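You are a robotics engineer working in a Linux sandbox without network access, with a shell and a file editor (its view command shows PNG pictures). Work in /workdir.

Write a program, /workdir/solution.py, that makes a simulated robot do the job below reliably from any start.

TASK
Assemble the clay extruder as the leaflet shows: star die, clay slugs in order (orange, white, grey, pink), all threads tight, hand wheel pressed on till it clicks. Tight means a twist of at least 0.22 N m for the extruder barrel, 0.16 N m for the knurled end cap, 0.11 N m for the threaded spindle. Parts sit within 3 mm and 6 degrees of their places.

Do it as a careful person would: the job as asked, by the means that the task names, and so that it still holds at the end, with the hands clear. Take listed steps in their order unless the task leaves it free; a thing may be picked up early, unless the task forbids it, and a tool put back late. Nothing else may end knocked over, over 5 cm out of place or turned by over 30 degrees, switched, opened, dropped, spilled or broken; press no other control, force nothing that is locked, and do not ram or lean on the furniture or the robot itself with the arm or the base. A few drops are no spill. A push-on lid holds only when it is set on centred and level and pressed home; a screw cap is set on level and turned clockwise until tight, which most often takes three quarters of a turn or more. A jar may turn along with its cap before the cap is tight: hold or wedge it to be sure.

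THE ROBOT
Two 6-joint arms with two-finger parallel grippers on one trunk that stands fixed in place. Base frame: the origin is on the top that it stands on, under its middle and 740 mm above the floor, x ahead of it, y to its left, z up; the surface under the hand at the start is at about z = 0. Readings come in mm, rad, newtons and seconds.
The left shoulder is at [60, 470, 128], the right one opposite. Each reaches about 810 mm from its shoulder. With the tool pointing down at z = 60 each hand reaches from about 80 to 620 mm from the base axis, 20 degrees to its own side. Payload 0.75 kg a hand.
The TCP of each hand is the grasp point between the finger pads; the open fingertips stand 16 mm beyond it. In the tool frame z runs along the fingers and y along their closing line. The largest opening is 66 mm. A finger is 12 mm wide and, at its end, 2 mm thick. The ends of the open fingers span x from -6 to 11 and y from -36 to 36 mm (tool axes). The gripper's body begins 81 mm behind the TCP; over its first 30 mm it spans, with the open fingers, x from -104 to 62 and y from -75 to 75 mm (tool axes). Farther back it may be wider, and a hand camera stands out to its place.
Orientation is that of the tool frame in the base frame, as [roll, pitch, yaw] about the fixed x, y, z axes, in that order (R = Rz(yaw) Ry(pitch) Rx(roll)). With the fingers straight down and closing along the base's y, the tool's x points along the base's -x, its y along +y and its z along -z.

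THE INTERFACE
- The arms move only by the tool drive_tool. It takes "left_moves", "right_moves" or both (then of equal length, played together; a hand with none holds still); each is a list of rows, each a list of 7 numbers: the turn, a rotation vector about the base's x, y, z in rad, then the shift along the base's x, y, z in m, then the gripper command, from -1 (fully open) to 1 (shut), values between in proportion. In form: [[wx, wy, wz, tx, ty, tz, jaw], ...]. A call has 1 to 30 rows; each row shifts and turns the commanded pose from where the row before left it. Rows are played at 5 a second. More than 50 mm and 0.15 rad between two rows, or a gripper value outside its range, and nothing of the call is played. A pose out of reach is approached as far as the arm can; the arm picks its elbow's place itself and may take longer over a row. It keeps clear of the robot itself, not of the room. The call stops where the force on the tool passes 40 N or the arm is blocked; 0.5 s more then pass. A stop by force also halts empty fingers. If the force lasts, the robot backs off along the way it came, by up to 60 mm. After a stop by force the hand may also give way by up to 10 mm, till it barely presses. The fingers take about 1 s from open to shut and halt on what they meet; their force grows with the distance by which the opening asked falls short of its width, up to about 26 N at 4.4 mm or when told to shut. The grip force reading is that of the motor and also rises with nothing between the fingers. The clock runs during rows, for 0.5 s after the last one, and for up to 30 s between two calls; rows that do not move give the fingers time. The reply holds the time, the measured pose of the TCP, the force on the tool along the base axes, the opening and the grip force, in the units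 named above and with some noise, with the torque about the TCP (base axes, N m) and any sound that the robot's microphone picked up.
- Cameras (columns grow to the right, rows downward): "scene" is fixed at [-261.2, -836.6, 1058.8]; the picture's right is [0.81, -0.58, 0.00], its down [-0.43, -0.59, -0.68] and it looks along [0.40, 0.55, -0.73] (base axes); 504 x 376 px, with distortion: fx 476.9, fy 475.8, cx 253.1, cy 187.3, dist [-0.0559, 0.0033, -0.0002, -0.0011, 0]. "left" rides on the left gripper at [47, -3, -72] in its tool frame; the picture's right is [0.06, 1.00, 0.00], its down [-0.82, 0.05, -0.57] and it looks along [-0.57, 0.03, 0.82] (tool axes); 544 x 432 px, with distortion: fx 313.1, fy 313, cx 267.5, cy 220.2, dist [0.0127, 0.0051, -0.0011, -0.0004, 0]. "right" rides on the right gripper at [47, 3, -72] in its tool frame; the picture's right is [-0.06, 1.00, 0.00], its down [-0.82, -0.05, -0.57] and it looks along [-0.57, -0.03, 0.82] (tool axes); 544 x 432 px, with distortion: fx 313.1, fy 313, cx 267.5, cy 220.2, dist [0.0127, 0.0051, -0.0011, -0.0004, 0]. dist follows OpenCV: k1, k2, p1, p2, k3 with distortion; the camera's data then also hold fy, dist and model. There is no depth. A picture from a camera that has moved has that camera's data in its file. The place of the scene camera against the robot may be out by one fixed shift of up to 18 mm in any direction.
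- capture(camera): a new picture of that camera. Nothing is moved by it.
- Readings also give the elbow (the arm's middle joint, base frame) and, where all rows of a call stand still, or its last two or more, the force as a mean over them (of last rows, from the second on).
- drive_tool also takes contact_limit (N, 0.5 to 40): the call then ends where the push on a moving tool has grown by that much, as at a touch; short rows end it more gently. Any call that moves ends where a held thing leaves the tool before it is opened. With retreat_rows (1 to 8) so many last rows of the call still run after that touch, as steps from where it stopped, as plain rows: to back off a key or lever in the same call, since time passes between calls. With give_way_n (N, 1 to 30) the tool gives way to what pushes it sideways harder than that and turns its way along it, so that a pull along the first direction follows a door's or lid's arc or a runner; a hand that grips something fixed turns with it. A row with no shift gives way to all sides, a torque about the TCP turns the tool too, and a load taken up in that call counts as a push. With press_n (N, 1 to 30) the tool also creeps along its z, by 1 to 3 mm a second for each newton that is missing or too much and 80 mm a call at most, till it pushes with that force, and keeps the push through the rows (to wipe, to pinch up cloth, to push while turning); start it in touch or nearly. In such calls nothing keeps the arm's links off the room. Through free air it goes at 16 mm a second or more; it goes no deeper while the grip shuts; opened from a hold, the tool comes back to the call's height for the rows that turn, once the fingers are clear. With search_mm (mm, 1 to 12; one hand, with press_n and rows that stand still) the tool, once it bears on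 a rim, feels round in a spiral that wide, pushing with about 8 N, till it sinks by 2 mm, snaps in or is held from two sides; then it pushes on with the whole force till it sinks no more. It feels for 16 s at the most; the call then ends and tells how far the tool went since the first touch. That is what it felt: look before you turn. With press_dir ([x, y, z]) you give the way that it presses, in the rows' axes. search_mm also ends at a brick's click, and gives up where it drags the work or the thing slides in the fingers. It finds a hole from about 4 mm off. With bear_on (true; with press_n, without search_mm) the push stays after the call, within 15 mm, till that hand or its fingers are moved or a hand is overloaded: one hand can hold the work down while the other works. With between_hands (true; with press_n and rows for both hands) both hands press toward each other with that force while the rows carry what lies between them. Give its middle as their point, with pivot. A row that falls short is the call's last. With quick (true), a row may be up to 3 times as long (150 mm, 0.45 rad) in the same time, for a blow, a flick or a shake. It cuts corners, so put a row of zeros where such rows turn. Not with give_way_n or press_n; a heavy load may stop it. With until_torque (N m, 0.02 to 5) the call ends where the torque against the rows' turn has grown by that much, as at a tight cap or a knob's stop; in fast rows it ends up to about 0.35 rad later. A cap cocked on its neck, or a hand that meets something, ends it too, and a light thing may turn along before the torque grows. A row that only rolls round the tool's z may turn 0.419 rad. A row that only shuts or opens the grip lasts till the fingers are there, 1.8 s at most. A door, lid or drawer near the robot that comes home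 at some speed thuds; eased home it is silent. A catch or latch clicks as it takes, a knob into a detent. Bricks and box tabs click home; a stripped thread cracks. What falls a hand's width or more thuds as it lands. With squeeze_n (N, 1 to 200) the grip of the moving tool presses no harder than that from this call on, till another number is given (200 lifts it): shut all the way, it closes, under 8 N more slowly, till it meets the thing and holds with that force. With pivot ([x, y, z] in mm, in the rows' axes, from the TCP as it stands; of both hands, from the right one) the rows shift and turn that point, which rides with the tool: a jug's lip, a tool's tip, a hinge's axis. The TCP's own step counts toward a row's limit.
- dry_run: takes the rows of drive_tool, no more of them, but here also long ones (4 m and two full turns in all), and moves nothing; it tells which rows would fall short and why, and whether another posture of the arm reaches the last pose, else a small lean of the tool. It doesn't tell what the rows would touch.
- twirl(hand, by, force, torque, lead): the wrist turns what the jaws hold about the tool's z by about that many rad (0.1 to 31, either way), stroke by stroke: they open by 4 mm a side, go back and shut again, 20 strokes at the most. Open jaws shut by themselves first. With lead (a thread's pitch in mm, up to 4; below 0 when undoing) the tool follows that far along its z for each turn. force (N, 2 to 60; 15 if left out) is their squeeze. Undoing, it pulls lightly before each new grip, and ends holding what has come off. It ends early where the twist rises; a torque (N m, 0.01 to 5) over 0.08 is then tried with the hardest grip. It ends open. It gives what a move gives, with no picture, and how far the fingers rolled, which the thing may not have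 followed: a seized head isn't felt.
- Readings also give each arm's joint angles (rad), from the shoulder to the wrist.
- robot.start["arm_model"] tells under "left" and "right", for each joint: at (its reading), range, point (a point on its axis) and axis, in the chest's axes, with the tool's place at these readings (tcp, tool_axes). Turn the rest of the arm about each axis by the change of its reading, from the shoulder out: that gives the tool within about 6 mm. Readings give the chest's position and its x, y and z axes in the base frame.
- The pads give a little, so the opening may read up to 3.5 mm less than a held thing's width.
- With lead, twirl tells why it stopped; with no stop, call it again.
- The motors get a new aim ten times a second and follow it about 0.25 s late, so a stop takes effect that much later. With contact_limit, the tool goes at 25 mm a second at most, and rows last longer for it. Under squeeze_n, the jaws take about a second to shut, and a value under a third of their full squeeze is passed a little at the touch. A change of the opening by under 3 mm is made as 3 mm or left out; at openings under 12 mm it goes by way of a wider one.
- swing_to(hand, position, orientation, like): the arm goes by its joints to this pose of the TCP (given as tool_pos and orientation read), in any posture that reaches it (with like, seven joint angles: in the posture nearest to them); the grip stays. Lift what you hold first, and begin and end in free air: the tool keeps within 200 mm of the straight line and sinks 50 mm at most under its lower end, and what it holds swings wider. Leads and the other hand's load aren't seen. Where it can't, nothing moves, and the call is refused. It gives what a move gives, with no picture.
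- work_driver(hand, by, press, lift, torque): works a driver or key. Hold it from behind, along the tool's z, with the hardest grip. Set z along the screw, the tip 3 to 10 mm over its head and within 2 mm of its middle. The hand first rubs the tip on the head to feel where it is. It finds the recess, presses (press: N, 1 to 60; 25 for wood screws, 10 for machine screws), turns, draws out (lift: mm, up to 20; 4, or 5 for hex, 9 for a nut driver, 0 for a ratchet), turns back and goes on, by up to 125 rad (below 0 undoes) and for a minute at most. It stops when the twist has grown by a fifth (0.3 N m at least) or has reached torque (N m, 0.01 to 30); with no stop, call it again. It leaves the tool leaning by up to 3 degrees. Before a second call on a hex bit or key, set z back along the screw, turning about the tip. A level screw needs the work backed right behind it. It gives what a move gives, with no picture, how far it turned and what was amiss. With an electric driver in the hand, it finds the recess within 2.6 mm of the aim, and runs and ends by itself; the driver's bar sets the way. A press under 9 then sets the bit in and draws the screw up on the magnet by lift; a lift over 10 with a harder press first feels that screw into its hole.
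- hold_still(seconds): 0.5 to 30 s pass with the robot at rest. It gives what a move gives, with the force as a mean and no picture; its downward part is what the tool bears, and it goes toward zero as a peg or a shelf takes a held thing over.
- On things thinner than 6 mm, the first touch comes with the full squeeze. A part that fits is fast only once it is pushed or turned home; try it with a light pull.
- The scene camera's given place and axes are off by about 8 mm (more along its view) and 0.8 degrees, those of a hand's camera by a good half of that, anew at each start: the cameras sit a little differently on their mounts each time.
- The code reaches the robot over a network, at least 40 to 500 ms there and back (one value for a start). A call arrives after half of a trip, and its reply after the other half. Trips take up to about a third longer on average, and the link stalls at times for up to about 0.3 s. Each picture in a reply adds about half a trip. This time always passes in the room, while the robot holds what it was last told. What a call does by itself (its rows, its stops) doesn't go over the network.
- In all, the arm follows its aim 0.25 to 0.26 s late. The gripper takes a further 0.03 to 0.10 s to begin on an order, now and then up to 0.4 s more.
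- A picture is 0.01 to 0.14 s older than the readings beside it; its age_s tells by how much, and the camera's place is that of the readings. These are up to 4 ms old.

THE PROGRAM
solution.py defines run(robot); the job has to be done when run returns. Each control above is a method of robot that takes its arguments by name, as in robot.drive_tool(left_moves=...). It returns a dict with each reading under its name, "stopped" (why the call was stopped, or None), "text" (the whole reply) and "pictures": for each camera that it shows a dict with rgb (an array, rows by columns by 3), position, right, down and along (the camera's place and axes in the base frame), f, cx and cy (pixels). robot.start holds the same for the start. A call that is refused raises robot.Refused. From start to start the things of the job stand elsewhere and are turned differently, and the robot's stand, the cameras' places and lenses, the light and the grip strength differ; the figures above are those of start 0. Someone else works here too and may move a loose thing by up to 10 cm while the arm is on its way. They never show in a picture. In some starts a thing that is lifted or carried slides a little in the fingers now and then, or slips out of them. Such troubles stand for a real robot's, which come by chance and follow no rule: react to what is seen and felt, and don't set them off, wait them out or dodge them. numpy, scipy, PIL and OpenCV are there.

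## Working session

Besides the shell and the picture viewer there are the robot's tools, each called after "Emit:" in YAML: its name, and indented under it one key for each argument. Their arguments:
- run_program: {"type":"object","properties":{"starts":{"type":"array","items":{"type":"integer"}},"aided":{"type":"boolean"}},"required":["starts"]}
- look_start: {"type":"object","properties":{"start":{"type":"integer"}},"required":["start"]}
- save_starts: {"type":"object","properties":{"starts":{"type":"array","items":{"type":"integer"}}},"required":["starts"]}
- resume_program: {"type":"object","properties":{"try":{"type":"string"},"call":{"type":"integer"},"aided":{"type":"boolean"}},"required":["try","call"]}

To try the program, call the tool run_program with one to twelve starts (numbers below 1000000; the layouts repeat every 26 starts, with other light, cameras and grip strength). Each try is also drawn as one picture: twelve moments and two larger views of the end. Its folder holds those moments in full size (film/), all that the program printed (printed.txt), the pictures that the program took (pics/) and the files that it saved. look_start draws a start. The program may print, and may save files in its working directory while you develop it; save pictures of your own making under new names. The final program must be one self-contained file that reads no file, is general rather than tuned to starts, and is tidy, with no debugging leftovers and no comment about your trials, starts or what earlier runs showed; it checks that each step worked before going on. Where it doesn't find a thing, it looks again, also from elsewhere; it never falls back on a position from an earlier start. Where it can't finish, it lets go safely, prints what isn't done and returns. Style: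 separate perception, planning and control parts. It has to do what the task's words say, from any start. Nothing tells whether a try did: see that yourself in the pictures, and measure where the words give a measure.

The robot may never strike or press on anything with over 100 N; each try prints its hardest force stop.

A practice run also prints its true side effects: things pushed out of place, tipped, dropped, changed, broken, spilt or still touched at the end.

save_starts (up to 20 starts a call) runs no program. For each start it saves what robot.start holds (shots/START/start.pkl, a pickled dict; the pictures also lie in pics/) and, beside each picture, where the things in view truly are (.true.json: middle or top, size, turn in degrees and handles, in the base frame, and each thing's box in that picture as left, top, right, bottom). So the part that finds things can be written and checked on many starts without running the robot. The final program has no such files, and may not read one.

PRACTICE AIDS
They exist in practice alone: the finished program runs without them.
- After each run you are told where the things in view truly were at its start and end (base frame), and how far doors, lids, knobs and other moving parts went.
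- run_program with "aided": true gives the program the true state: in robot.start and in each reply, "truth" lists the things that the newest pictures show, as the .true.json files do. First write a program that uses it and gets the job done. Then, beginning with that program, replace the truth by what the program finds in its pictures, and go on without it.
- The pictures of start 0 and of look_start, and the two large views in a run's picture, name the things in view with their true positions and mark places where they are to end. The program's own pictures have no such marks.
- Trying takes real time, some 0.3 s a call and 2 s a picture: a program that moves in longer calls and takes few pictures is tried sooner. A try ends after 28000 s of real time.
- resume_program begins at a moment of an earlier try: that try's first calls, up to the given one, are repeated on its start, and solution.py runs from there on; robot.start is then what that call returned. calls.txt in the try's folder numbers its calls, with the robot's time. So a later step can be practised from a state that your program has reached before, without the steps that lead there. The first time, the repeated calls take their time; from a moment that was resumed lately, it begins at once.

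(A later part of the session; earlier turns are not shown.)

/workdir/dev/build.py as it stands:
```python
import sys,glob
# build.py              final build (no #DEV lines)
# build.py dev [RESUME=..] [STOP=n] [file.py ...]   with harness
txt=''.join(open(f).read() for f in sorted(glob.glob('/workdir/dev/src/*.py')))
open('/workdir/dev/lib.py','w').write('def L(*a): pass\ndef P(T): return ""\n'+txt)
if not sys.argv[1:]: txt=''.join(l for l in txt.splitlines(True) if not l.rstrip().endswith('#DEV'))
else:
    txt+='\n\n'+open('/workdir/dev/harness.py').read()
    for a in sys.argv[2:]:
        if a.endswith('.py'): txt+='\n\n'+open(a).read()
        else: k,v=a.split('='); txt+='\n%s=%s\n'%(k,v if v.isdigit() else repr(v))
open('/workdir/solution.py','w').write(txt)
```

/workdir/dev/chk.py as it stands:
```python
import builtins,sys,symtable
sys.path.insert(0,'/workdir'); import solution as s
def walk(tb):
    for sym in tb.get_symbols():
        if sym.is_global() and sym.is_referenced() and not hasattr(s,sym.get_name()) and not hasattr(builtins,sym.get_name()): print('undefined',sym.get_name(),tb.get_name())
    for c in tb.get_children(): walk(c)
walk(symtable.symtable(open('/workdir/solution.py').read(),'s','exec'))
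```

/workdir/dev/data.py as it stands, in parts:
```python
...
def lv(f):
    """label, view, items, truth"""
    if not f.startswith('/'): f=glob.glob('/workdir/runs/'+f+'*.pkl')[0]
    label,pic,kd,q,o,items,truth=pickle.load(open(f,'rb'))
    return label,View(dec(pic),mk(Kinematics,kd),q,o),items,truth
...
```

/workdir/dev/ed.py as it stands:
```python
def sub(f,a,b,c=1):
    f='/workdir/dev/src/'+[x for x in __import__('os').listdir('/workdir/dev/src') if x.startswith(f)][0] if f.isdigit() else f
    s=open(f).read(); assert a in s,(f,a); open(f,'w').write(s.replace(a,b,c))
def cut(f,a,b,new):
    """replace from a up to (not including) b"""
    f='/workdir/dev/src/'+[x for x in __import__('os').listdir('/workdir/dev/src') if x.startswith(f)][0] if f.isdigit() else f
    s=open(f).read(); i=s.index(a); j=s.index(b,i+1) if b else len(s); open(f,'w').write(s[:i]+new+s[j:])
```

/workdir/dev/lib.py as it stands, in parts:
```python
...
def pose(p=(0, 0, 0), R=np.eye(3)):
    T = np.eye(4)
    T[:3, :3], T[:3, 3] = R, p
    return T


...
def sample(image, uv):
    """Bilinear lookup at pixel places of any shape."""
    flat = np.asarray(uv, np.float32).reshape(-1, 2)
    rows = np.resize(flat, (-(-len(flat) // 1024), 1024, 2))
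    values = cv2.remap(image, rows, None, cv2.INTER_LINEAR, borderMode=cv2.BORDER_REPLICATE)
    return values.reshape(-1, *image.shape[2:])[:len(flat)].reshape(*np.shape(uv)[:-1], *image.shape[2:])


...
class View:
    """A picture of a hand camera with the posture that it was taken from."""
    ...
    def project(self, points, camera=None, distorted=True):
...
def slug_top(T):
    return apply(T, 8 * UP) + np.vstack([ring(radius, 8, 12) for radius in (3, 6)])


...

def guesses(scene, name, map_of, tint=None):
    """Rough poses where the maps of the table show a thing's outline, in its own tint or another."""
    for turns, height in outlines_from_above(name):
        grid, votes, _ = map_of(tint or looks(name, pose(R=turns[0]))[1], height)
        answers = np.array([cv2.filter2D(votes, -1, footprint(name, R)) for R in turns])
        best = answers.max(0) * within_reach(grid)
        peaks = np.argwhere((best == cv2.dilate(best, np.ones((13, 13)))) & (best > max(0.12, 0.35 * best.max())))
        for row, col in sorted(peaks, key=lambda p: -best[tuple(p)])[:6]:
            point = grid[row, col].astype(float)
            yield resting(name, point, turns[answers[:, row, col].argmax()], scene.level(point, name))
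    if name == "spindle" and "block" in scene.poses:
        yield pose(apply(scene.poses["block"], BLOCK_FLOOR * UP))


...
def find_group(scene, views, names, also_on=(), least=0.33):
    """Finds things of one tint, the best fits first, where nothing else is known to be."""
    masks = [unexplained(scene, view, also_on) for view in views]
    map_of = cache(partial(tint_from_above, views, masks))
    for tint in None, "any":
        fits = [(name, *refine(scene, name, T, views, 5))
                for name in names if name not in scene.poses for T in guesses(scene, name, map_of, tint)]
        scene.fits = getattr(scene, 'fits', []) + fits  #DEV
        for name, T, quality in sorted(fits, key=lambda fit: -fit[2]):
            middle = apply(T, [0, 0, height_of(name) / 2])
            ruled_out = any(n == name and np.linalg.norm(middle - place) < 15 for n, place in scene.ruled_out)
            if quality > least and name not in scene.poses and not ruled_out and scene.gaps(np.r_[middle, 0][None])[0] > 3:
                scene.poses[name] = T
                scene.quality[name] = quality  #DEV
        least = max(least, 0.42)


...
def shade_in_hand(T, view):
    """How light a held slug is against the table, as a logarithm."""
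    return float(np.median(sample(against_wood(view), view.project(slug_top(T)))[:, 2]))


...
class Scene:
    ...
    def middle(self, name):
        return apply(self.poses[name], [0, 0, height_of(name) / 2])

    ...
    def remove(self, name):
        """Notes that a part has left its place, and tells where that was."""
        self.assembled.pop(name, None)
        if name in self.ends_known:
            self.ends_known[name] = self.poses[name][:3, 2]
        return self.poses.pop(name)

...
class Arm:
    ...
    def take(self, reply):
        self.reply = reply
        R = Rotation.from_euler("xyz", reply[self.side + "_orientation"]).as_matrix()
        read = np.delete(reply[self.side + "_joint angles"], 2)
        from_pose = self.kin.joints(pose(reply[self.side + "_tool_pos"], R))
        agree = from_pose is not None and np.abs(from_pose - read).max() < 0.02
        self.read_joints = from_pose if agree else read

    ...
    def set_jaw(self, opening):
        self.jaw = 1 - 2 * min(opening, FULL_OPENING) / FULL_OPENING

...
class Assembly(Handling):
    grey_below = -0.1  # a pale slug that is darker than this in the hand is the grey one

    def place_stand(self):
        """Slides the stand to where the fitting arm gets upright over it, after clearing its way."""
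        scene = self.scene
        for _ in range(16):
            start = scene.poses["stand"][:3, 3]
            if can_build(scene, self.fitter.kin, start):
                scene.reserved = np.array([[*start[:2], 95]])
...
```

View /workdir/out/a.png

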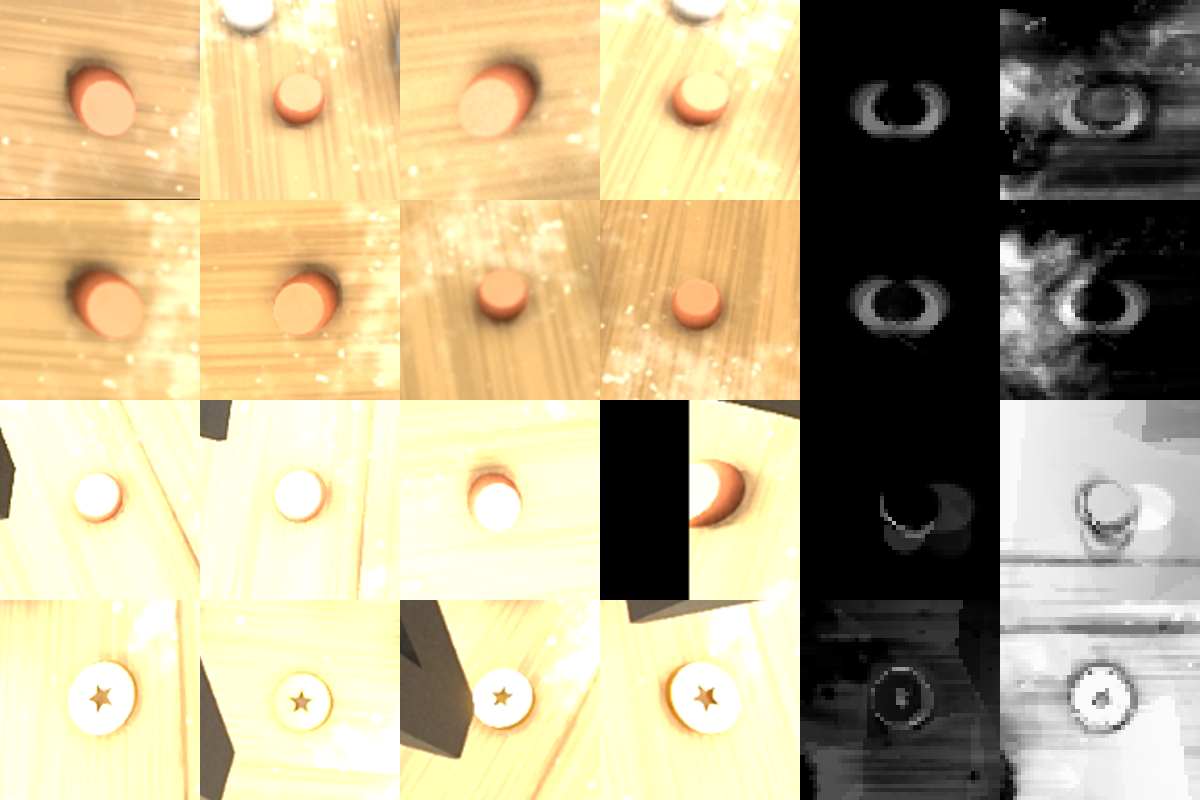

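```bash
cd /workdir/dev && python3 - <<'EOF'
from ed import *
sub('50','''def guesses(scene, name, map_of, tint=None):
    """Rough poses where the maps of the table show a thing's outline, in its own tint or another."""''','''def guesses(scene, name, map_of, tint=None, lower=0):
    """Rough poses where the maps of the table show a thing's outline, in its own tint or another."""''')
sub('50',"pose(R=turns[0]))[1], height)","pose(R=turns[0]))[1], height - lower)")
sub('50',"    for tint in None, \"any\":\n","    for way in (None, 0), (None, 13), (\"any\", 0):  # in glare, only the flanks may show the tint\n")
sub('50',"guesses(scene, name, map_of, tint)]","guesses(scene, name, map_of, *way)]")
sub('50',"least = max(least, 0.42)","least = max(least, 0.4)")
EOF
python3 build.py dev; GAIN=1.3 python3 td.py 045_start2[78]/w001 045_start3[56]/w001 | cut -c1-250; GAIN=1.25 python3 td.py 037_*/w001 | cut -c1-250;  GAIN=0.7 python3 td.py 040_*/w001 | cut -c1-250
```

```text
045_27/w001 15s !!white slug q0.76 [ 0. -0.  6.] t90/0 [0.07] c41
045_28/w001 14s  [0.23] c29
045_35/w001 19s block MISSING; spindle MISSING [0.05] c130
045_36/w001 17s star die MISSING; square die MISSING; !!grey slug q0.58 [ 0.  0. -1.] t21/32 RIVALS pink slug 0.35 square die, [0.21] c37
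037_1/w001 13s !!white slug q0.79 [-0.  0.  6.] t90/0 [0.13] c37
037_10/w001 12s  [0.31] c60
037_11/w001 13s  [0.26] c41
037_13/w001 12s  RIVALS white slug 0.36 spindle, grey slug 0.36 spindle, [0.25] c56
037_15/w001 13s  [0.24] c51
037_19/w001 11s  [0.33] c33
037_22/w001 11s  [0.22] c48
037_24/w001 13s  [0.17] c28
037_4/w001 12s  [0.2] c90
037_6/w001 12s !!white slug q0.85 [-96. 189.  -9.] t0/0; !!grey slug q0.71 [  97. -191.   10.] t0/0 [0.] c27
037_8/w001 12s !!orange slug q0.54 [ 1. -0. -1.] t27/38 [0.25] c55
040_13/w001 12s  [0.14] c57
040_15/w001 11s  [0.21] c35
040_16/w001 10s  [0.27] c33
040_18/w001 12s  [0.3] c49
040_20/w001 12s  [0.15] c34
040_21/w001 11s  [0.21] c37
040_3/w001 11s  [0.21] c19
040_8/w001 11s !!orange slug q0.59 [ 1. -0. -1.] t28/38 [0.23] c59
```

```bash
cd /workdir/dev && cat > b5.py <<'EOF'
from data import *
for r in sorted(glob.glob('/workdir/runs/04[05]_*')):
    o=r[14:]
    for n in ('white','grey'):
        for f in sorted(glob.glob(r+'/v*_aim_%s_slug.pkl'%n))[-1:]:
            l,v,items,t=lv(f); T=items[0][1]; o+='  | '+n
            for G in (.7,1,1.3,1.6):
                w=View(dict(rgb=np.clip(v.rgb*float(G),0,255).astype(np.uint8),f=v.focal[0],fy=v.focal[1],cx=v.middle[0]+.5,cy=v.middle[1]+.5,dist=v.dist),v.kin,v.read_joints,v.opening)
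                o+=' %5.2f'%shade_in_hand(T,w)
            o+=' G%d'%np.median(sample(v.smooth,v.project(slug_top(T)))[:,1])
    print(o)
EOF
python3 b5.py
```

```text
040_start13  | white  0.17  0.17  0.28  0.23 G191  | grey -0.22 -0.22 -0.10  0.01 G131
040_start15  | white  0.20  0.21  0.26  0.21 G195  | grey -0.24 -0.24 -0.24 -0.12 G109
040_start16  | white  0.14  0.15  0.15  0.24 G158  | grey -0.26 -0.26 -0.26 -0.20 G98
040_start18  | white  0.28  0.28  0.29  0.32 G157  | grey -0.18 -0.18 -0.18 -0.11 G111
040_start20  | white  0.15  0.15  0.16  0.24 G152  | grey -0.27 -0.28 -0.28 -0.22 G95
040_start21  | white  0.17  0.17  0.20  0.22 G182  | grey -0.17 -0.17 -0.17 -0.05 G119
040_start3  | white  0.17  0.17  0.19  0.28 G158  | grey -0.30 -0.31 -0.31 -0.22 G92
040_start8
045_start26  | white  0.16  0.16  0.16  0.22 G160  | grey -0.29 -0.29 -0.30 -0.25 G94
045_start27  | white  0.16  0.16  0.17  0.23 G178  | grey -0.26 -0.27 -0.27 -0.13 G109
045_start28  | white  0.21  0.22  0.22  0.29 G166  | grey -0.20 -0.20 -0.21 -0.17 G97
045_start30  | white  0.09  0.09  0.09  0.14 G138  | grey -0.30 -0.31 -0.31 -0.23 G95
045_start31  | white  0.15  0.15  0.15  0.17 G121  | grey -0.27 -0.28 -0.29 -0.28 G74
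045_start32  | white  0.16  0.17  0.22  0.14 G211  | grey -0.16 -0.16 -0.12  0.04 G138
045_start33
045_start34
045_start35  | white  0.16  0.16  0.17  0.19 G225  | grey -0.30 -0.30 -0.19  0.01 G131
045_start36  | white  0.13  0.13  0.19  0.23 G181  | grey -0.22 -0.22 -0.13  0.01 G131
045_start37  | white  0.13  0.13  0.15  0.21 G162  | grey -0.21 -0.21 -0.19 -0.06 G124
045_start38  | white  0.15  0.15  0.20  0.20 G179  | grey -0.35 -0.36 -0.31 -0.20 G104
```

```bash
cd /workdir/dev && python3 - <<'EOF'
from ed import *
sub('90',"grey_below = -0.1 ","grey_below = 0.03 ")
EOF
for s in 28 38; do grep -n "^# " ../runs/045_start$s/raw.txt | awk -v a=$([ $s = 28 ] && echo 369 || echo 336) '$2>a && $2<a+24' | cut -d: -f2- | cut -c1-70 | tr '\n' ';'; echo; done; head -3 ../runs/045_start28/calls.txt; sed -n '386,392p' ../runs/045_start28/calls.txt | cut -c1-150;  sed -n '354,360p' ../runs/045_start38/calls.txt | cut -c1-150
```

```text
# 370 drive_tool {} [('right_moves', 13)];# 371 capture {'camera': 'right'} [];# 372 drive_tool {} [('right_moves', 5)];# 373 drive_tool {} [('right_moves', 12)];# 374 drive_tool {'squeeze_n': 15} [('right_moves', 2)];# 375 drive_tool {} [('right_moves', 6)];# 376 capture {'camera': 'right'} [];# 377 drive_tool {} [('right_moves', 13)];# 378 capture {'camera': 'right'} [];# 379 drive_tool {} [('right_moves', 6)];# 380 capture {'camera': 'right'} [];# 381 drive_tool {} [('right_moves', 12)];# 382 drive_tool {} [('right_moves', 12)];# 383 drive_tool {} [('right_moves', 2)];# 384 drive_tool {} [('right_moves', 4)];# 385 drive_tool {} [('right_moves', 7)];# 386 capture {'camera': 'right'} [];# 387 drive_tool {} [('right_moves', 16)];# 388 drive_tool {} [('right_moves', 4)];# 389 drive_tool {} [('right_moves', 12)];# 390 drive_tool {} [('right_moves',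 12)];# 391 drive_tool {} [('right_moves', 12)];# 392 drive_tool {'squeeze_n': 4} [('right_moves', 2)];
# 337 drive_tool {} [('right_moves', 21)];# 338 capture {'camera': 'right'} [];# 339 drive_tool {} [('right_moves', 5)];# 340 drive_tool {} [('right_moves', 12)];# 341 drive_tool {} [('right_moves', 12)];# 342 drive_tool {'squeeze_n': 15} [('right_moves', 2)];# 343 drive_tool {} [('right_moves', 6)];# 344 capture {'camera': 'right'} [];# 345 drive_tool {} [('right_moves', 16)];# 346 capture {'camera': 'right'} [];# 347 drive_tool {} [('right_moves', 4)];# 348 drive_tool {} [('right_moves', 12)];# 349 drive_tool {} [('right_moves', 2)];# 350 drive_tool {} [('right_moves', 4)];# 351 drive_tool {} [('right_moves', 6)];# 352 capture {'camera': 'right'} [];# 353 drive_tool {} [('right_moves', 5)];# 354 drive_tool {} [('right_moves', 12)];# 355 drive_tool {'squeeze_n': 15} [('right_moves', 2)];# 356 drive_tool {} [('right_moves', 6)];# 357 capture {'camera': 'right'} [];# 358 drive_tool {} [('right_moves', 11)];# 359 capture {'camera': 'right'} [];
1 3.2 s drive_tool
2 6.0 s drive_tool
3 6.1 s capture
386 744.4 s capture
387 748.3 s drive_tool
388 749.7 s drive_tool
389 752.6 s drive_tool
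390 755.6 s drive_tool
391 758.6 s drive_tool
392 760.6 s drive_tool
354 726.1 s drive_tool
355 728.4 s drive_tool
356 730.2 s drive_tool
357 730.3 s capture
358 733.3 s drive_tool
359 733.4 s capture
360 735.4 s drive_tool
```

```bash
cd /workdir/dev && grep -n "^# " ../runs/045_start38/raw.txt | awk '$2>359 && $2<372' | cut -d: -f2- | cut -c1-70 | tr '\n' ';'; sed -n '360,370p' ../runs/045_start38/calls.txt | tr '\n' ';'; sed -n '467p' ../runs/045_start33/calls.txt; cat > q2.py <<'EOF'
_dev_job=dev_job
def dev_job(job):
    global RESUME,STOP
    t=job.robot.start['time_s']
    RESUME,STOP,lost=min({744.4:('045_start28/s09',10,'piston'),750:('045_start38/s09',10,'piston'),1073.7:('045_start33/s05',6,None)}.items(),key=lambda kv:abs(kv[0]-t)+(99 if kv[0]==750 and abs(t-744.4)<.3 else 0))[1]
    job=_dev_job(job)
    if lost:
        job.scene.remove(lost)
        for a in job.arms.values():
            if a is job.fitter: a.take(job.robot.start); a.set_jaw(a.opening); a.lead=np.zeros(6)
    return job
EOF
python3 build.py dev q2.py
```

```text
# 360 drive_tool {} [('right_moves', 6)];# 361 capture {'camera': 'right'} [];# 362 drive_tool {} [('right_moves', 12)];# 363 drive_tool {} [('right_moves', 12)];# 364 drive_tool {} [('right_moves', 12)];# 365 drive_tool {} [('right_moves', 2)];# 366 drive_tool {} [('right_moves', 4)];# 367 drive_tool {} [('right_moves', 7)];# 368 capture {'camera': 'right'} [];# 369 drive_tool {} [('right_moves', 16)];# 370 drive_tool {} [('right_moves', 4)];# 371 drive_tool {} [('right_moves', 12)];360 735.4 s drive_tool;361 735.5 s capture;362 738.6 s drive_tool;363 741.6 s drive_tool;364 744.6 s drive_tool;365 745.9 s drive_tool;366 747.3 s drive_tool;367 749.4 s drive_tool;368 749.5 s capture;369 753.4 s drive_tool;370 754.9 s drive_tool;467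 1073.7 s drive_tool
```

Emit:
resume_program:
  try: "045_start28"
  call: 386
  aided: true

```text
start 28: the program ran to its end; ended at 875 s after 77 calls; force stops 0; side effects: none; picture: runs/046_start28/film.png
truly, at the start (base frame, mm): cast extruder stand middle [442.0, -42.0, 31.0], turned 91.0 degrees; six-sided die holder middle [291.0, 160.0, 27.0], turned -90.0 degrees; star die middle [307.0, -50.0, 14.0], turned -28.0 degrees; orange clay slug middle [128.0, 4.0, 8.0], turned 129.0 degrees; white clay slug middle [242.0, -374.0, 17.0], turned 95.0 degrees; grey clay slug middle [125.0, -255.0, 8.0], turned -117.0 degrees; pink clay slug middle [373.0, -193.0, 17.0], turned 6.0 degrees; extruder piston middle [341.0, -240.0, 18.0], turned -90.0 degrees; extruder barrel middle [385.0, 195.0, 26.0], turned -31.0 degrees; knurled end cap middle [474.0, -170.0, 21.0], turned -115.0 degrees; threaded spindle middle [386.0, -322.0, 20.0], turned 82.0 degrees; hand wheel middle [371.0, 277.0, 19.0], turned -156.0 degrees; extruder ware board middle [371.0, 0.0, 5.0], turned -90.0 degrees; spindle block middle [441.0, -270.0, 32.0], turned -90.0 degrees; clay extruder leaflet middle [644.0, 0.0, 133.0], turned -90.0 degrees; square die middle [291.0, 325.0, 14.0], turned -90.0 degrees
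truly, at the end (base frame, mm): cast extruder stand middle [275.0, -99.0, 31.0], turned 82.0 degrees; six-sided die holder middle [274.0, -99.0, 55.0], turned -98.0 degrees; extruder barrel middle [274.0, -99.0, 110.0], turned -88.0 degrees; knurled end cap middle [473.0, -170.0, 21.0], turned -115.0 degrees; threaded spindle middle [385.0, -323.0, 20.0], turned 77.0 degrees; hand wheel middle [370.0, 277.0, 19.0], turned -156.0 degrees; square die middle [290.0, 325.0, 14.0], turned -90.0 degrees; spindle block middle [440.0, -270.0, 32.0], turned -90.0 degrees; sealed red paint pot middle [666.0, -427.0, 31.0], turned -78.0 degrees
Trouble with 'put the piston in': the piston has caught in the mouth of the barrel
Not done: screw the cap tight; screw the spindle tight; press the hand wheel on
```

Emit:
resume_program:
  try: "045_start38"
  call: 368
  aided: true

```text
start 38: the program ran to its end; ended at 870 s after 73 calls; force stops 0; side effects: none; picture: runs/047_start38/film.png
truly, at the start (base frame, mm): cast extruder stand middle [374.0, 8.0, 31.0], turned 30.0 degrees; six-sided die holder middle [150.0, 159.0, 18.0], turned 39.0 degrees; star die middle [138.0, -20.0, 5.0], turned -66.0 degrees; orange clay slug middle [219.0, -316.0, 17.0], turned 22.0 degrees; white clay slug middle [320.0, -278.0, 17.0], turned 172.0 degrees; grey clay slug middle [285.0, -122.0, 17.0], turned -148.0 degrees; pink clay slug middle [433.0, -151.0, 17.0], turned 153.0 degrees; extruder piston middle [332.0, -211.0, 18.0], turned -19.0 degrees; extruder barrel middle [507.0, 80.0, 26.0], turned -154.0 degrees; knurled end cap middle [480.0, 179.0, 21.0], turned 6.0 degrees; threaded spindle middle [390.0, -363.0, 20.0], turned -54.0 degrees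; hand wheel middle [394.0, 277.0, 19.0], turned 28.0 degrees; extruder ware board middle [371.0, 0.0, 5.0], turned -90.0 degrees; spindle block middle [441.0, -270.0, 32.0], turned -90.0 degrees; clay extruder leaflet middle [650.0, -23.0, 133.0], turned -90.0 degrees
truly, at the end (base frame, mm): cast extruder stand middle [314.0, -122.0, 31.0], turned 29.0 degrees; six-sided die holder middle [314.0, -122.0, 55.0], turned 28.0 degrees; extruder piston middle [314.0, -122.0, 136.0], turned 85.0 degrees; extruder barrel middle [314.0, -122.0, 110.0], turned -28.0 degrees; knurled end cap middle [479.0, 177.0, 21.0], turned 6.0 degrees; threaded spindle middle [389.0, -364.0, 20.0], turned -26.0 degrees; hand wheel middle [393.0, 275.0, 19.0], turned 28.0 degrees; square die middle [290.0, 323.0, 14.0], turned -90.0 degrees; spindle block middle [440.0, -272.0, 32.0], turned -90.0 degrees; sealed red paint pot middle [666.0, -427.0, 31.0], turned -78.0 degrees; terracotta pinch bowl middle [666.0, 503.0, 26.0], turned -90.0 degrees
Trouble with 'put the piston in': the piston has caught in the mouth of the barrel
Not done: screw the cap tight; screw the spindle tight; press the hand wheel on
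```

Emit:
resume_program:
  try: "045_start33"
  call: 467
  aided: true

```text
start 33: the program ran to its end; ended at 1152 s after 35 calls; force stops 0; side effects: none; picture: runs/048_start33/film.png
truly, at the start (base frame, mm): cast extruder stand middle [351.0, 0.0, 31.0], turned -90.0 degrees; six-sided die holder middle [291.0, 160.0, 27.0], turned -90.0 degrees; star die middle [202.0, 274.0, 12.0], turned 112.0 degrees; orange clay slug middle [188.0, -48.0, 13.0], turned -87.0 degrees; white clay slug middle [298.0, -176.0, 17.0], turned -107.0 degrees; grey clay slug middle [146.0, -125.0, 8.0], turned 125.0 degrees; pink clay slug middle [495.0, 60.0, 17.0], turned 142.0 degrees; extruder piston middle [351.0, -326.0, 18.0], turned -176.0 degrees; extruder barrel middle [478.0, -36.0, 26.0], turned -148.0 degrees; knurled end cap middle [472.0, -153.0, 21.0], turned -18.0 degrees; threaded spindle middle [535.0, -264.0, 16.0], turned 18.0 degrees; hand wheel middle [439.0, 334.0, 19.0], turned -96.0 degrees; extruder ware board middle [371.0, 0.0, 5.0], turned -90.0 degrees; spindle block middle [441.0, -270.0, 32.0], turned -90.0 degrees; square die middle [291.0, 325.0, 14.0], turned -90.0 degrees; clay extruder leaflet middle [644.0, 0.0, 133.0], turned -90.0 degrees
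truly, at the end (base frame, mm): cast extruder stand middle [299.0, -155.0, 31.0], turned -91.0 degrees; six-sided die holder middle [299.0, -155.0, 55.0], turned -154.0 degrees; white clay slug middle [287.0, -302.0, 17.0], turned -127.0 degrees; grey clay slug middle [146.0, -125.0, 8.0], turned 125.0 degrees; pink clay slug middle [494.0, 59.0, 17.0], turned 142.0 degrees; extruder piston middle [351.0, -327.0, 18.0], turned -176.0 degrees; extruder barrel middle [299.0, -155.0, 110.0], turned -164.0 degrees; knurled end cap middle [472.0, -154.0, 21.0], turned -18.0 degrees; hand wheel middle [438.0, 333.0, 19.0], turned -96.0 degrees; square die middle [290.0, 324.0, 14.0], turned -90.0 degrees; spindle block middle [441.0, -271.0, 32.0], turned -90.0 degrees; sealed red paint pot middle [666.0, -427.0, 31.0], turned -78.0 degrees; terracotta pinch bowl middle [666.0, 503.0, 26.0], turned -90.0 degrees
Not done: put the white slug in; put the grey slug in; put the pink slug in; put the piston in; screw the cap tight; screw the spindle tight; press the hand wheel on
```

```bash
cd /workdir/dev; for r in 046_start28 047_start38 048_start33; do echo == $r; grep -v "settle\|fits\|FOUND" ../runs/$r/log.txt | cut -c1-210; done
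```

```text
== 046_start28
  peek piston T[275, -98, 159] y-65 t19 [145, 174]
  in tube piston [ 0.  -0.5 16. ] 0.21
NUDGE piston 28.8 T[273, -99, 159] y-65 t18 [145, 174]
  in hand [-1.4  0.5 26.9] tilt 0.9 yaw 179.9 [ 0.01 -0.01 -1.  ] 0.76 opening 27.3 at [274.3 -94.7 192.4] tilt 1.6 yaw 105.5 T[273, -99, 202] y-66 t12 [189, 215]
TROUBLE put the piston in the piston has caught in the mouth of the barrel 
  in hand [-1.5  0.5 27.1] tilt 1.0 yaw 179.9 [ 0.   -0.02 -1.  ] 0.76 opening 27.3 at [274.2 -94.5 192.2] tilt 1.7 yaw 105.4 T[273, -99, 202] y-66 t12 [189, 215]
set down piston standing [ 310. -300.    9.] tilt 0.0 yaw 30.1 [ 308.8 -300.7   36.1] tilt 1.0 yaw -150.0
  in hand [-1.5  0.4 27.1] tilt 0.8 yaw 179.9 [ 0.   -0.01 -1.  ] 0.85 opening 27.3 at [ 311.1 -296.9   42.6] tilt 0.5 yaw 30.3 T[307, -301, 52] y-142 t11 [39, 64]
hover piston right [ 313.5 -299.7   89.4] tilt 0.1 yaw -144.2 seen [ 309.3 -299.     9.3] tilt 0.0 yaw 36.0 moved [ 0.19 -0.3   0.06] q 1.02 T[305, -303, 18] y-142 t0 [9, 27]
  gripped 27.0 12.6 held [ 1.9 -0.2 28. ] tilt 0.1 yaw 180.0 T[305, -303, 18] y-143 t0 [9, 27]
  in hand [ 1.2 -0.2 28.1] tilt 0.3 yaw 180.0 [ 0.  0. -1.] 0.85 opening 27.0 at [ 307.6 -300.8   50.7] tilt 0.2 yaw 36.3 T[303, -305, 60] y-142 t0 [51, 69]
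  in hand [ 1.1 -0.2 28.2] tilt 0.4 yaw 180.0 [ 0.01  0.   -1.  ] 0.85 opening 27.0 at [241.9 -63.1 185.2] tilt 0.3 yaw 59.9 T[240, -67, 196] y-119 t1 [187, 205]
  aim barrel [276.  -94.9  63.3] tilt 0.0 yaw 82.1 moved [-1.26 -1.93  0.26] 0.78 T[274, -99, 110] y-88 t0 [63, 158]
  in hand [ 1.4 -0.1 27.9] tilt 0.3 yaw 180.0 [ 0. -0. -1.] 0.81 opening 27.0 at [277.  -96.3 166.5] tilt 0.4 yaw 59.7 T[275, -101, 176] y-119 t1 [167, 186]
  lowered tool [276.6 -93.6 186.2] tilt 0.7 yaw -120.0 F [-0.3, -0.4, 0.1] M [-0.01, 0.03, 0.03] op 27.0
  piston in by [-0.62 -0.    7.73] tool [277.3 -93.4 178.2] tilt 0.5 yaw -120.2 F [-0.9, 1.3, 0.7] M [0.0, 0.04, -0.02] op 27.0
  TRUTH MOVED piston [275.0, -99.0, 160.0] 0 -> [275.0, -99.0, 136.0] 0 calls 439 440
  peek piston T[275, -99, 136] y-119 t0 [127, 145]
  in tube piston [ 0.5  0.  -1. ] 0.73
CHECKPOINT s10 call 443 t 869.1 cpu 6 02:56:22
DONE put the piston in
END {'holder': ([274.0, -99.0, 55.0], 0), 'star die': ([274.0, -98.0, 58.0], 0), 'orange slug': ([275.0, -98.0, 71.0], 0), 'white slug': ([274.0, -98.0, 87.0], 0), 'grey slug': ([275.0, -99.0, 103.0], 0), 'pink
== 047_start38
  peek piston T[315, -121, 159] y87 t17 [145, 173]
  in tube piston [ 0.  0. 18.] 0.18
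NUDGE piston 27.0 T[316, -121, 159] y87 t17 [145, 173]
  in hand [-2.2 -0.3 26.4] tilt 0.6 yaw -179.9 [ 0.01  0.01 -1.  ] 0.52 opening 27.0 at [ 314.6 -124.8  190.3] tilt 0.8 yaw 53.7 T[316, -122, 201] y87 t17 [187, 215]
TROUBLE put the piston in the piston has caught in the mouth of the barrel 
  in hand [-1.5 -0.4 26.7] tilt 8.0 yaw 180.0 [-0.14  0.02 -0.99] 0.64 opening 27.0 at [ 314.2 -125.5  190.1] tilt 8.6 yaw 53.8 T[316, -122, 201] y87 t17 [187, 215]
set down piston standing [ 290. -280.    9.] tilt 0.0 yaw 30.1 [ 285.6 -282.7   35.3] tilt 8.0 yaw -150.1
  in hand [ 0.  -0.1 25.7] tilt 16.9 yaw 179.8 [-0.29  0.01 -0.96] 0.89 opening 27.0 at [ 289.7 -281.    45. ] tilt 8.2 yaw 31.0 T[292, -279, 56] y63 t7 [44, 67]
hover piston right [ 292.  -280.5   89.9] tilt 0.0 yaw -143.5 seen [ 287.4 -280.5    8.9] tilt 0.0 yaw 36.1 moved [ 0.65  0.08 -0.14] q 1.09 T[291, -279, 18] y62 t0 [9, 27]
  gripped 26.8 15.2 held [ 2.4  0.1 27.8] tilt 0.5 yaw 179.8 T[290, -279, 18] y62 t0 [9, 27]
  in hand [-0.  -0.1 27.6] tilt 0.5 yaw 179.8 [ 0.    0.01 -1.  ] 0.84 opening 26.8 at [ 287.7 -282.1   51.7] tilt 0.3 yaw 35.7 T[290, -280, 62] y62 t0 [53, 71]
  in hand [ 0.  -0.  27.6] tilt 0.5 yaw 179.8 [ 0.    0.01 -1.  ] 0.85 opening 26.8 at [273.8 -98.5 182.2] tilt 0.1 yaw 60.0 T[276, -96, 192] y86 t0 [182, 201]
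  aim barrel [ 311.9 -124.6   63.8] tilt 0.0 yaw 28.3 moved [ 2.23 -1.17  0.76] 0.79 T[314, -122, 110] y-28 t0 [63, 158]
  in hand [ 0.2  0.  27.5] tilt 0.4 yaw 179.8 [ 0.01  0.   -1.  ] 0.76 opening 26.8 at [ 312.3 -121.2  174. ] tilt 0.7 yaw 60.4 T[314, -119, 183] y86 t0 [174, 193]
  lowered tool [ 312.  -123.9  188.2] tilt 0.4 yaw -120.2 F [-0.1, 0.4, 0.7] M [-0.03, -0.04, -0.07] op 26.8
  piston in by [-0.07 -0.19  7.38] tool [ 312.4 -124.2  178.1] tilt 0.5 yaw -120.2 F [1.4, 0.9, 1.0] M [-0.05, -0.02, -0.01] op 26.8
  TRUTH MOVED piston [314.0, -122.0, 160.0] 1 -> [314.0, -122.0, 136.0] 0 calls 402 403
  peek piston T[314, -122, 136] y85 t0 [127, 145]
  in tube piston [ 0.   0.5 -1. ] 0.77
CHECKPOINT s10 call 406 t 864.9 cpu 7 03:05:59
DONE put the piston in
END {'holder': ([314.0, -122.0, 55.0], 0), 'star die': ([314.0, -122.0, 58.0], 0), 'orange slug': ([315.0, -121.0, 71.0], 0), 'white slug': ([315.0, -121.0, 87.0], 0), 'grey slug': ([314.0, -121.0, 103.0], 0), 
== 048_start33
relay orange slug tool [205.6 -47.1  22.3] tilt 35.0 yaw -176.4 held [10.   0.  17.9] tilt 55.0 yaw 180.0 51
hover orange slug right [238.5 -44.2  70.9] tilt 35.2 yaw -176.2 seen [187.5 -47.4  13.4] tilt 90.0 yaw 2.5 moved [0.25 0.88 0.01] q 0.96 T[188, -48, 13] y-87 t90 [0, 27]
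  gripped 26.4 5.4 held [ 9.6 -0.3 17.2] tilt 55.0 yaw 179.6 T[188, -49, 13] y-87 t90 [0, 27]
  in hand [ 8.7 -0.1 15.9] tilt 54.2 yaw 179.4 [-0.81 -0.   -0.58] 0.76 opening 26.4 at [187.6 -48.7  53.7] tilt 89.9 yaw -73.5 T[188, -49, 55] y-87 t90 [42, 69]
set down orange slug leaning [171.6 -42.8   5.1] tilt 24.2 yaw 120.3 [171.7 -43.3  23.2] tilt 30.0 yaw -60.0
  in hand [ 9.3 -0.1 15.6] tilt 56.2 yaw 179.4 [-0.83 -0.   -0.56] 0.89 opening 26.4 at [171.7 -42.1  39.2] tilt 26.2 yaw 121.6 T[163, -40, 48] y31 t155 [35, 61]
hover orange slug right [170.9 -41.4  77. ] tilt 0.2 yaw -108.2 seen [170.5 -41.9  -0.2] tilt 0.0 yaw 72.0 moved [-0.04 -1.49 -0.19] q 0.82 T[163, -42, 8] y30 t180 [0, 16]
  gripped 26.5 3.5 held [ 2.  -0.3 19.8] tilt 0.1 yaw 179.8 T[164, -42, 8] y30 t180 [0, 16]
  in hand [ 0.2 -0.1 18.9] tilt 1.3 yaw 179.8 [-0.02 -0.   -1.  ] 0.74 opening 26.5 at [170.6 -43.8  40.3] tilt 2.1 yaw 72.3 T[163, -44, 50] y30 t180 [41, 58]
  in hand [ 0.4 -0.  18.8] tilt 1.6 yaw 179.8 [-0.03 -0.   -1.  ] 0.75 opening 26.5 at [ 269.2 -126.4  183.5] tilt 0.3 yaw 59.8 T[261, -127, 193] y17 t178 [184, 201]
  aim barrel [ 306.3 -154.8   62. ] tilt 0.0 yaw 88.8 moved [ 0.34  0.33 -0.49] 0.74 T[299, -155, 110] y-164 t0 [63, 158]
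  in hand [ 0.4 -0.  18.7] tilt 1.7 yaw 179.8 [-0.03  0.   -1.  ] 0.70 opening 26.5 at [ 307.3 -154.   171.2] tilt 0.2 yaw 60.1 T[299, -154, 180] y17 t178 [172, 189]
  lowered tool [ 306.8 -154.9  174.5] tilt 2.2 yaw -120.2 F [0.5, 0.0, 0.9] M [-0.03, 0.0, 0.03] op 26.5
  TRUTH MOVED orange slug [299.0, -155.0, 165.0] 177 -> [300.0, -155.0, 71.0] 180 calls 495 496
  #496 HEARD thud
  peek orange slug T[300, -155, 71] y10 t180 [63, 79]
  in tube orange slug [ 1.   0.5 -4. ] 0.87
CHECKPOINT s06 call 499 t 1145.6 cpu 4 03:18:04
DONE put the orange slug in
END {'holder': ([299.0, -155.0, 55.0], 0), 'star die': ([299.0, -155.0, 58.0], 0), 'orange slug': ([300.0, -155.0, 71.0], 180), 'white slug': ([287.0, -302.0, 17.0], 0), 'grey slug': ([146.0, -125.0, 8.0], 0), 
```

```bash
cd /workdir/dev && python3 - <<'EOF'
from ed import *
sub('/workdir/dev/harness.py',"def dev_job(job):\n","TRIES=5\ndef dev_job(job):\n")
EOF
python3 build.py dev; python3 chk.py | grep -v " top$"
```

```text
(no output)
```

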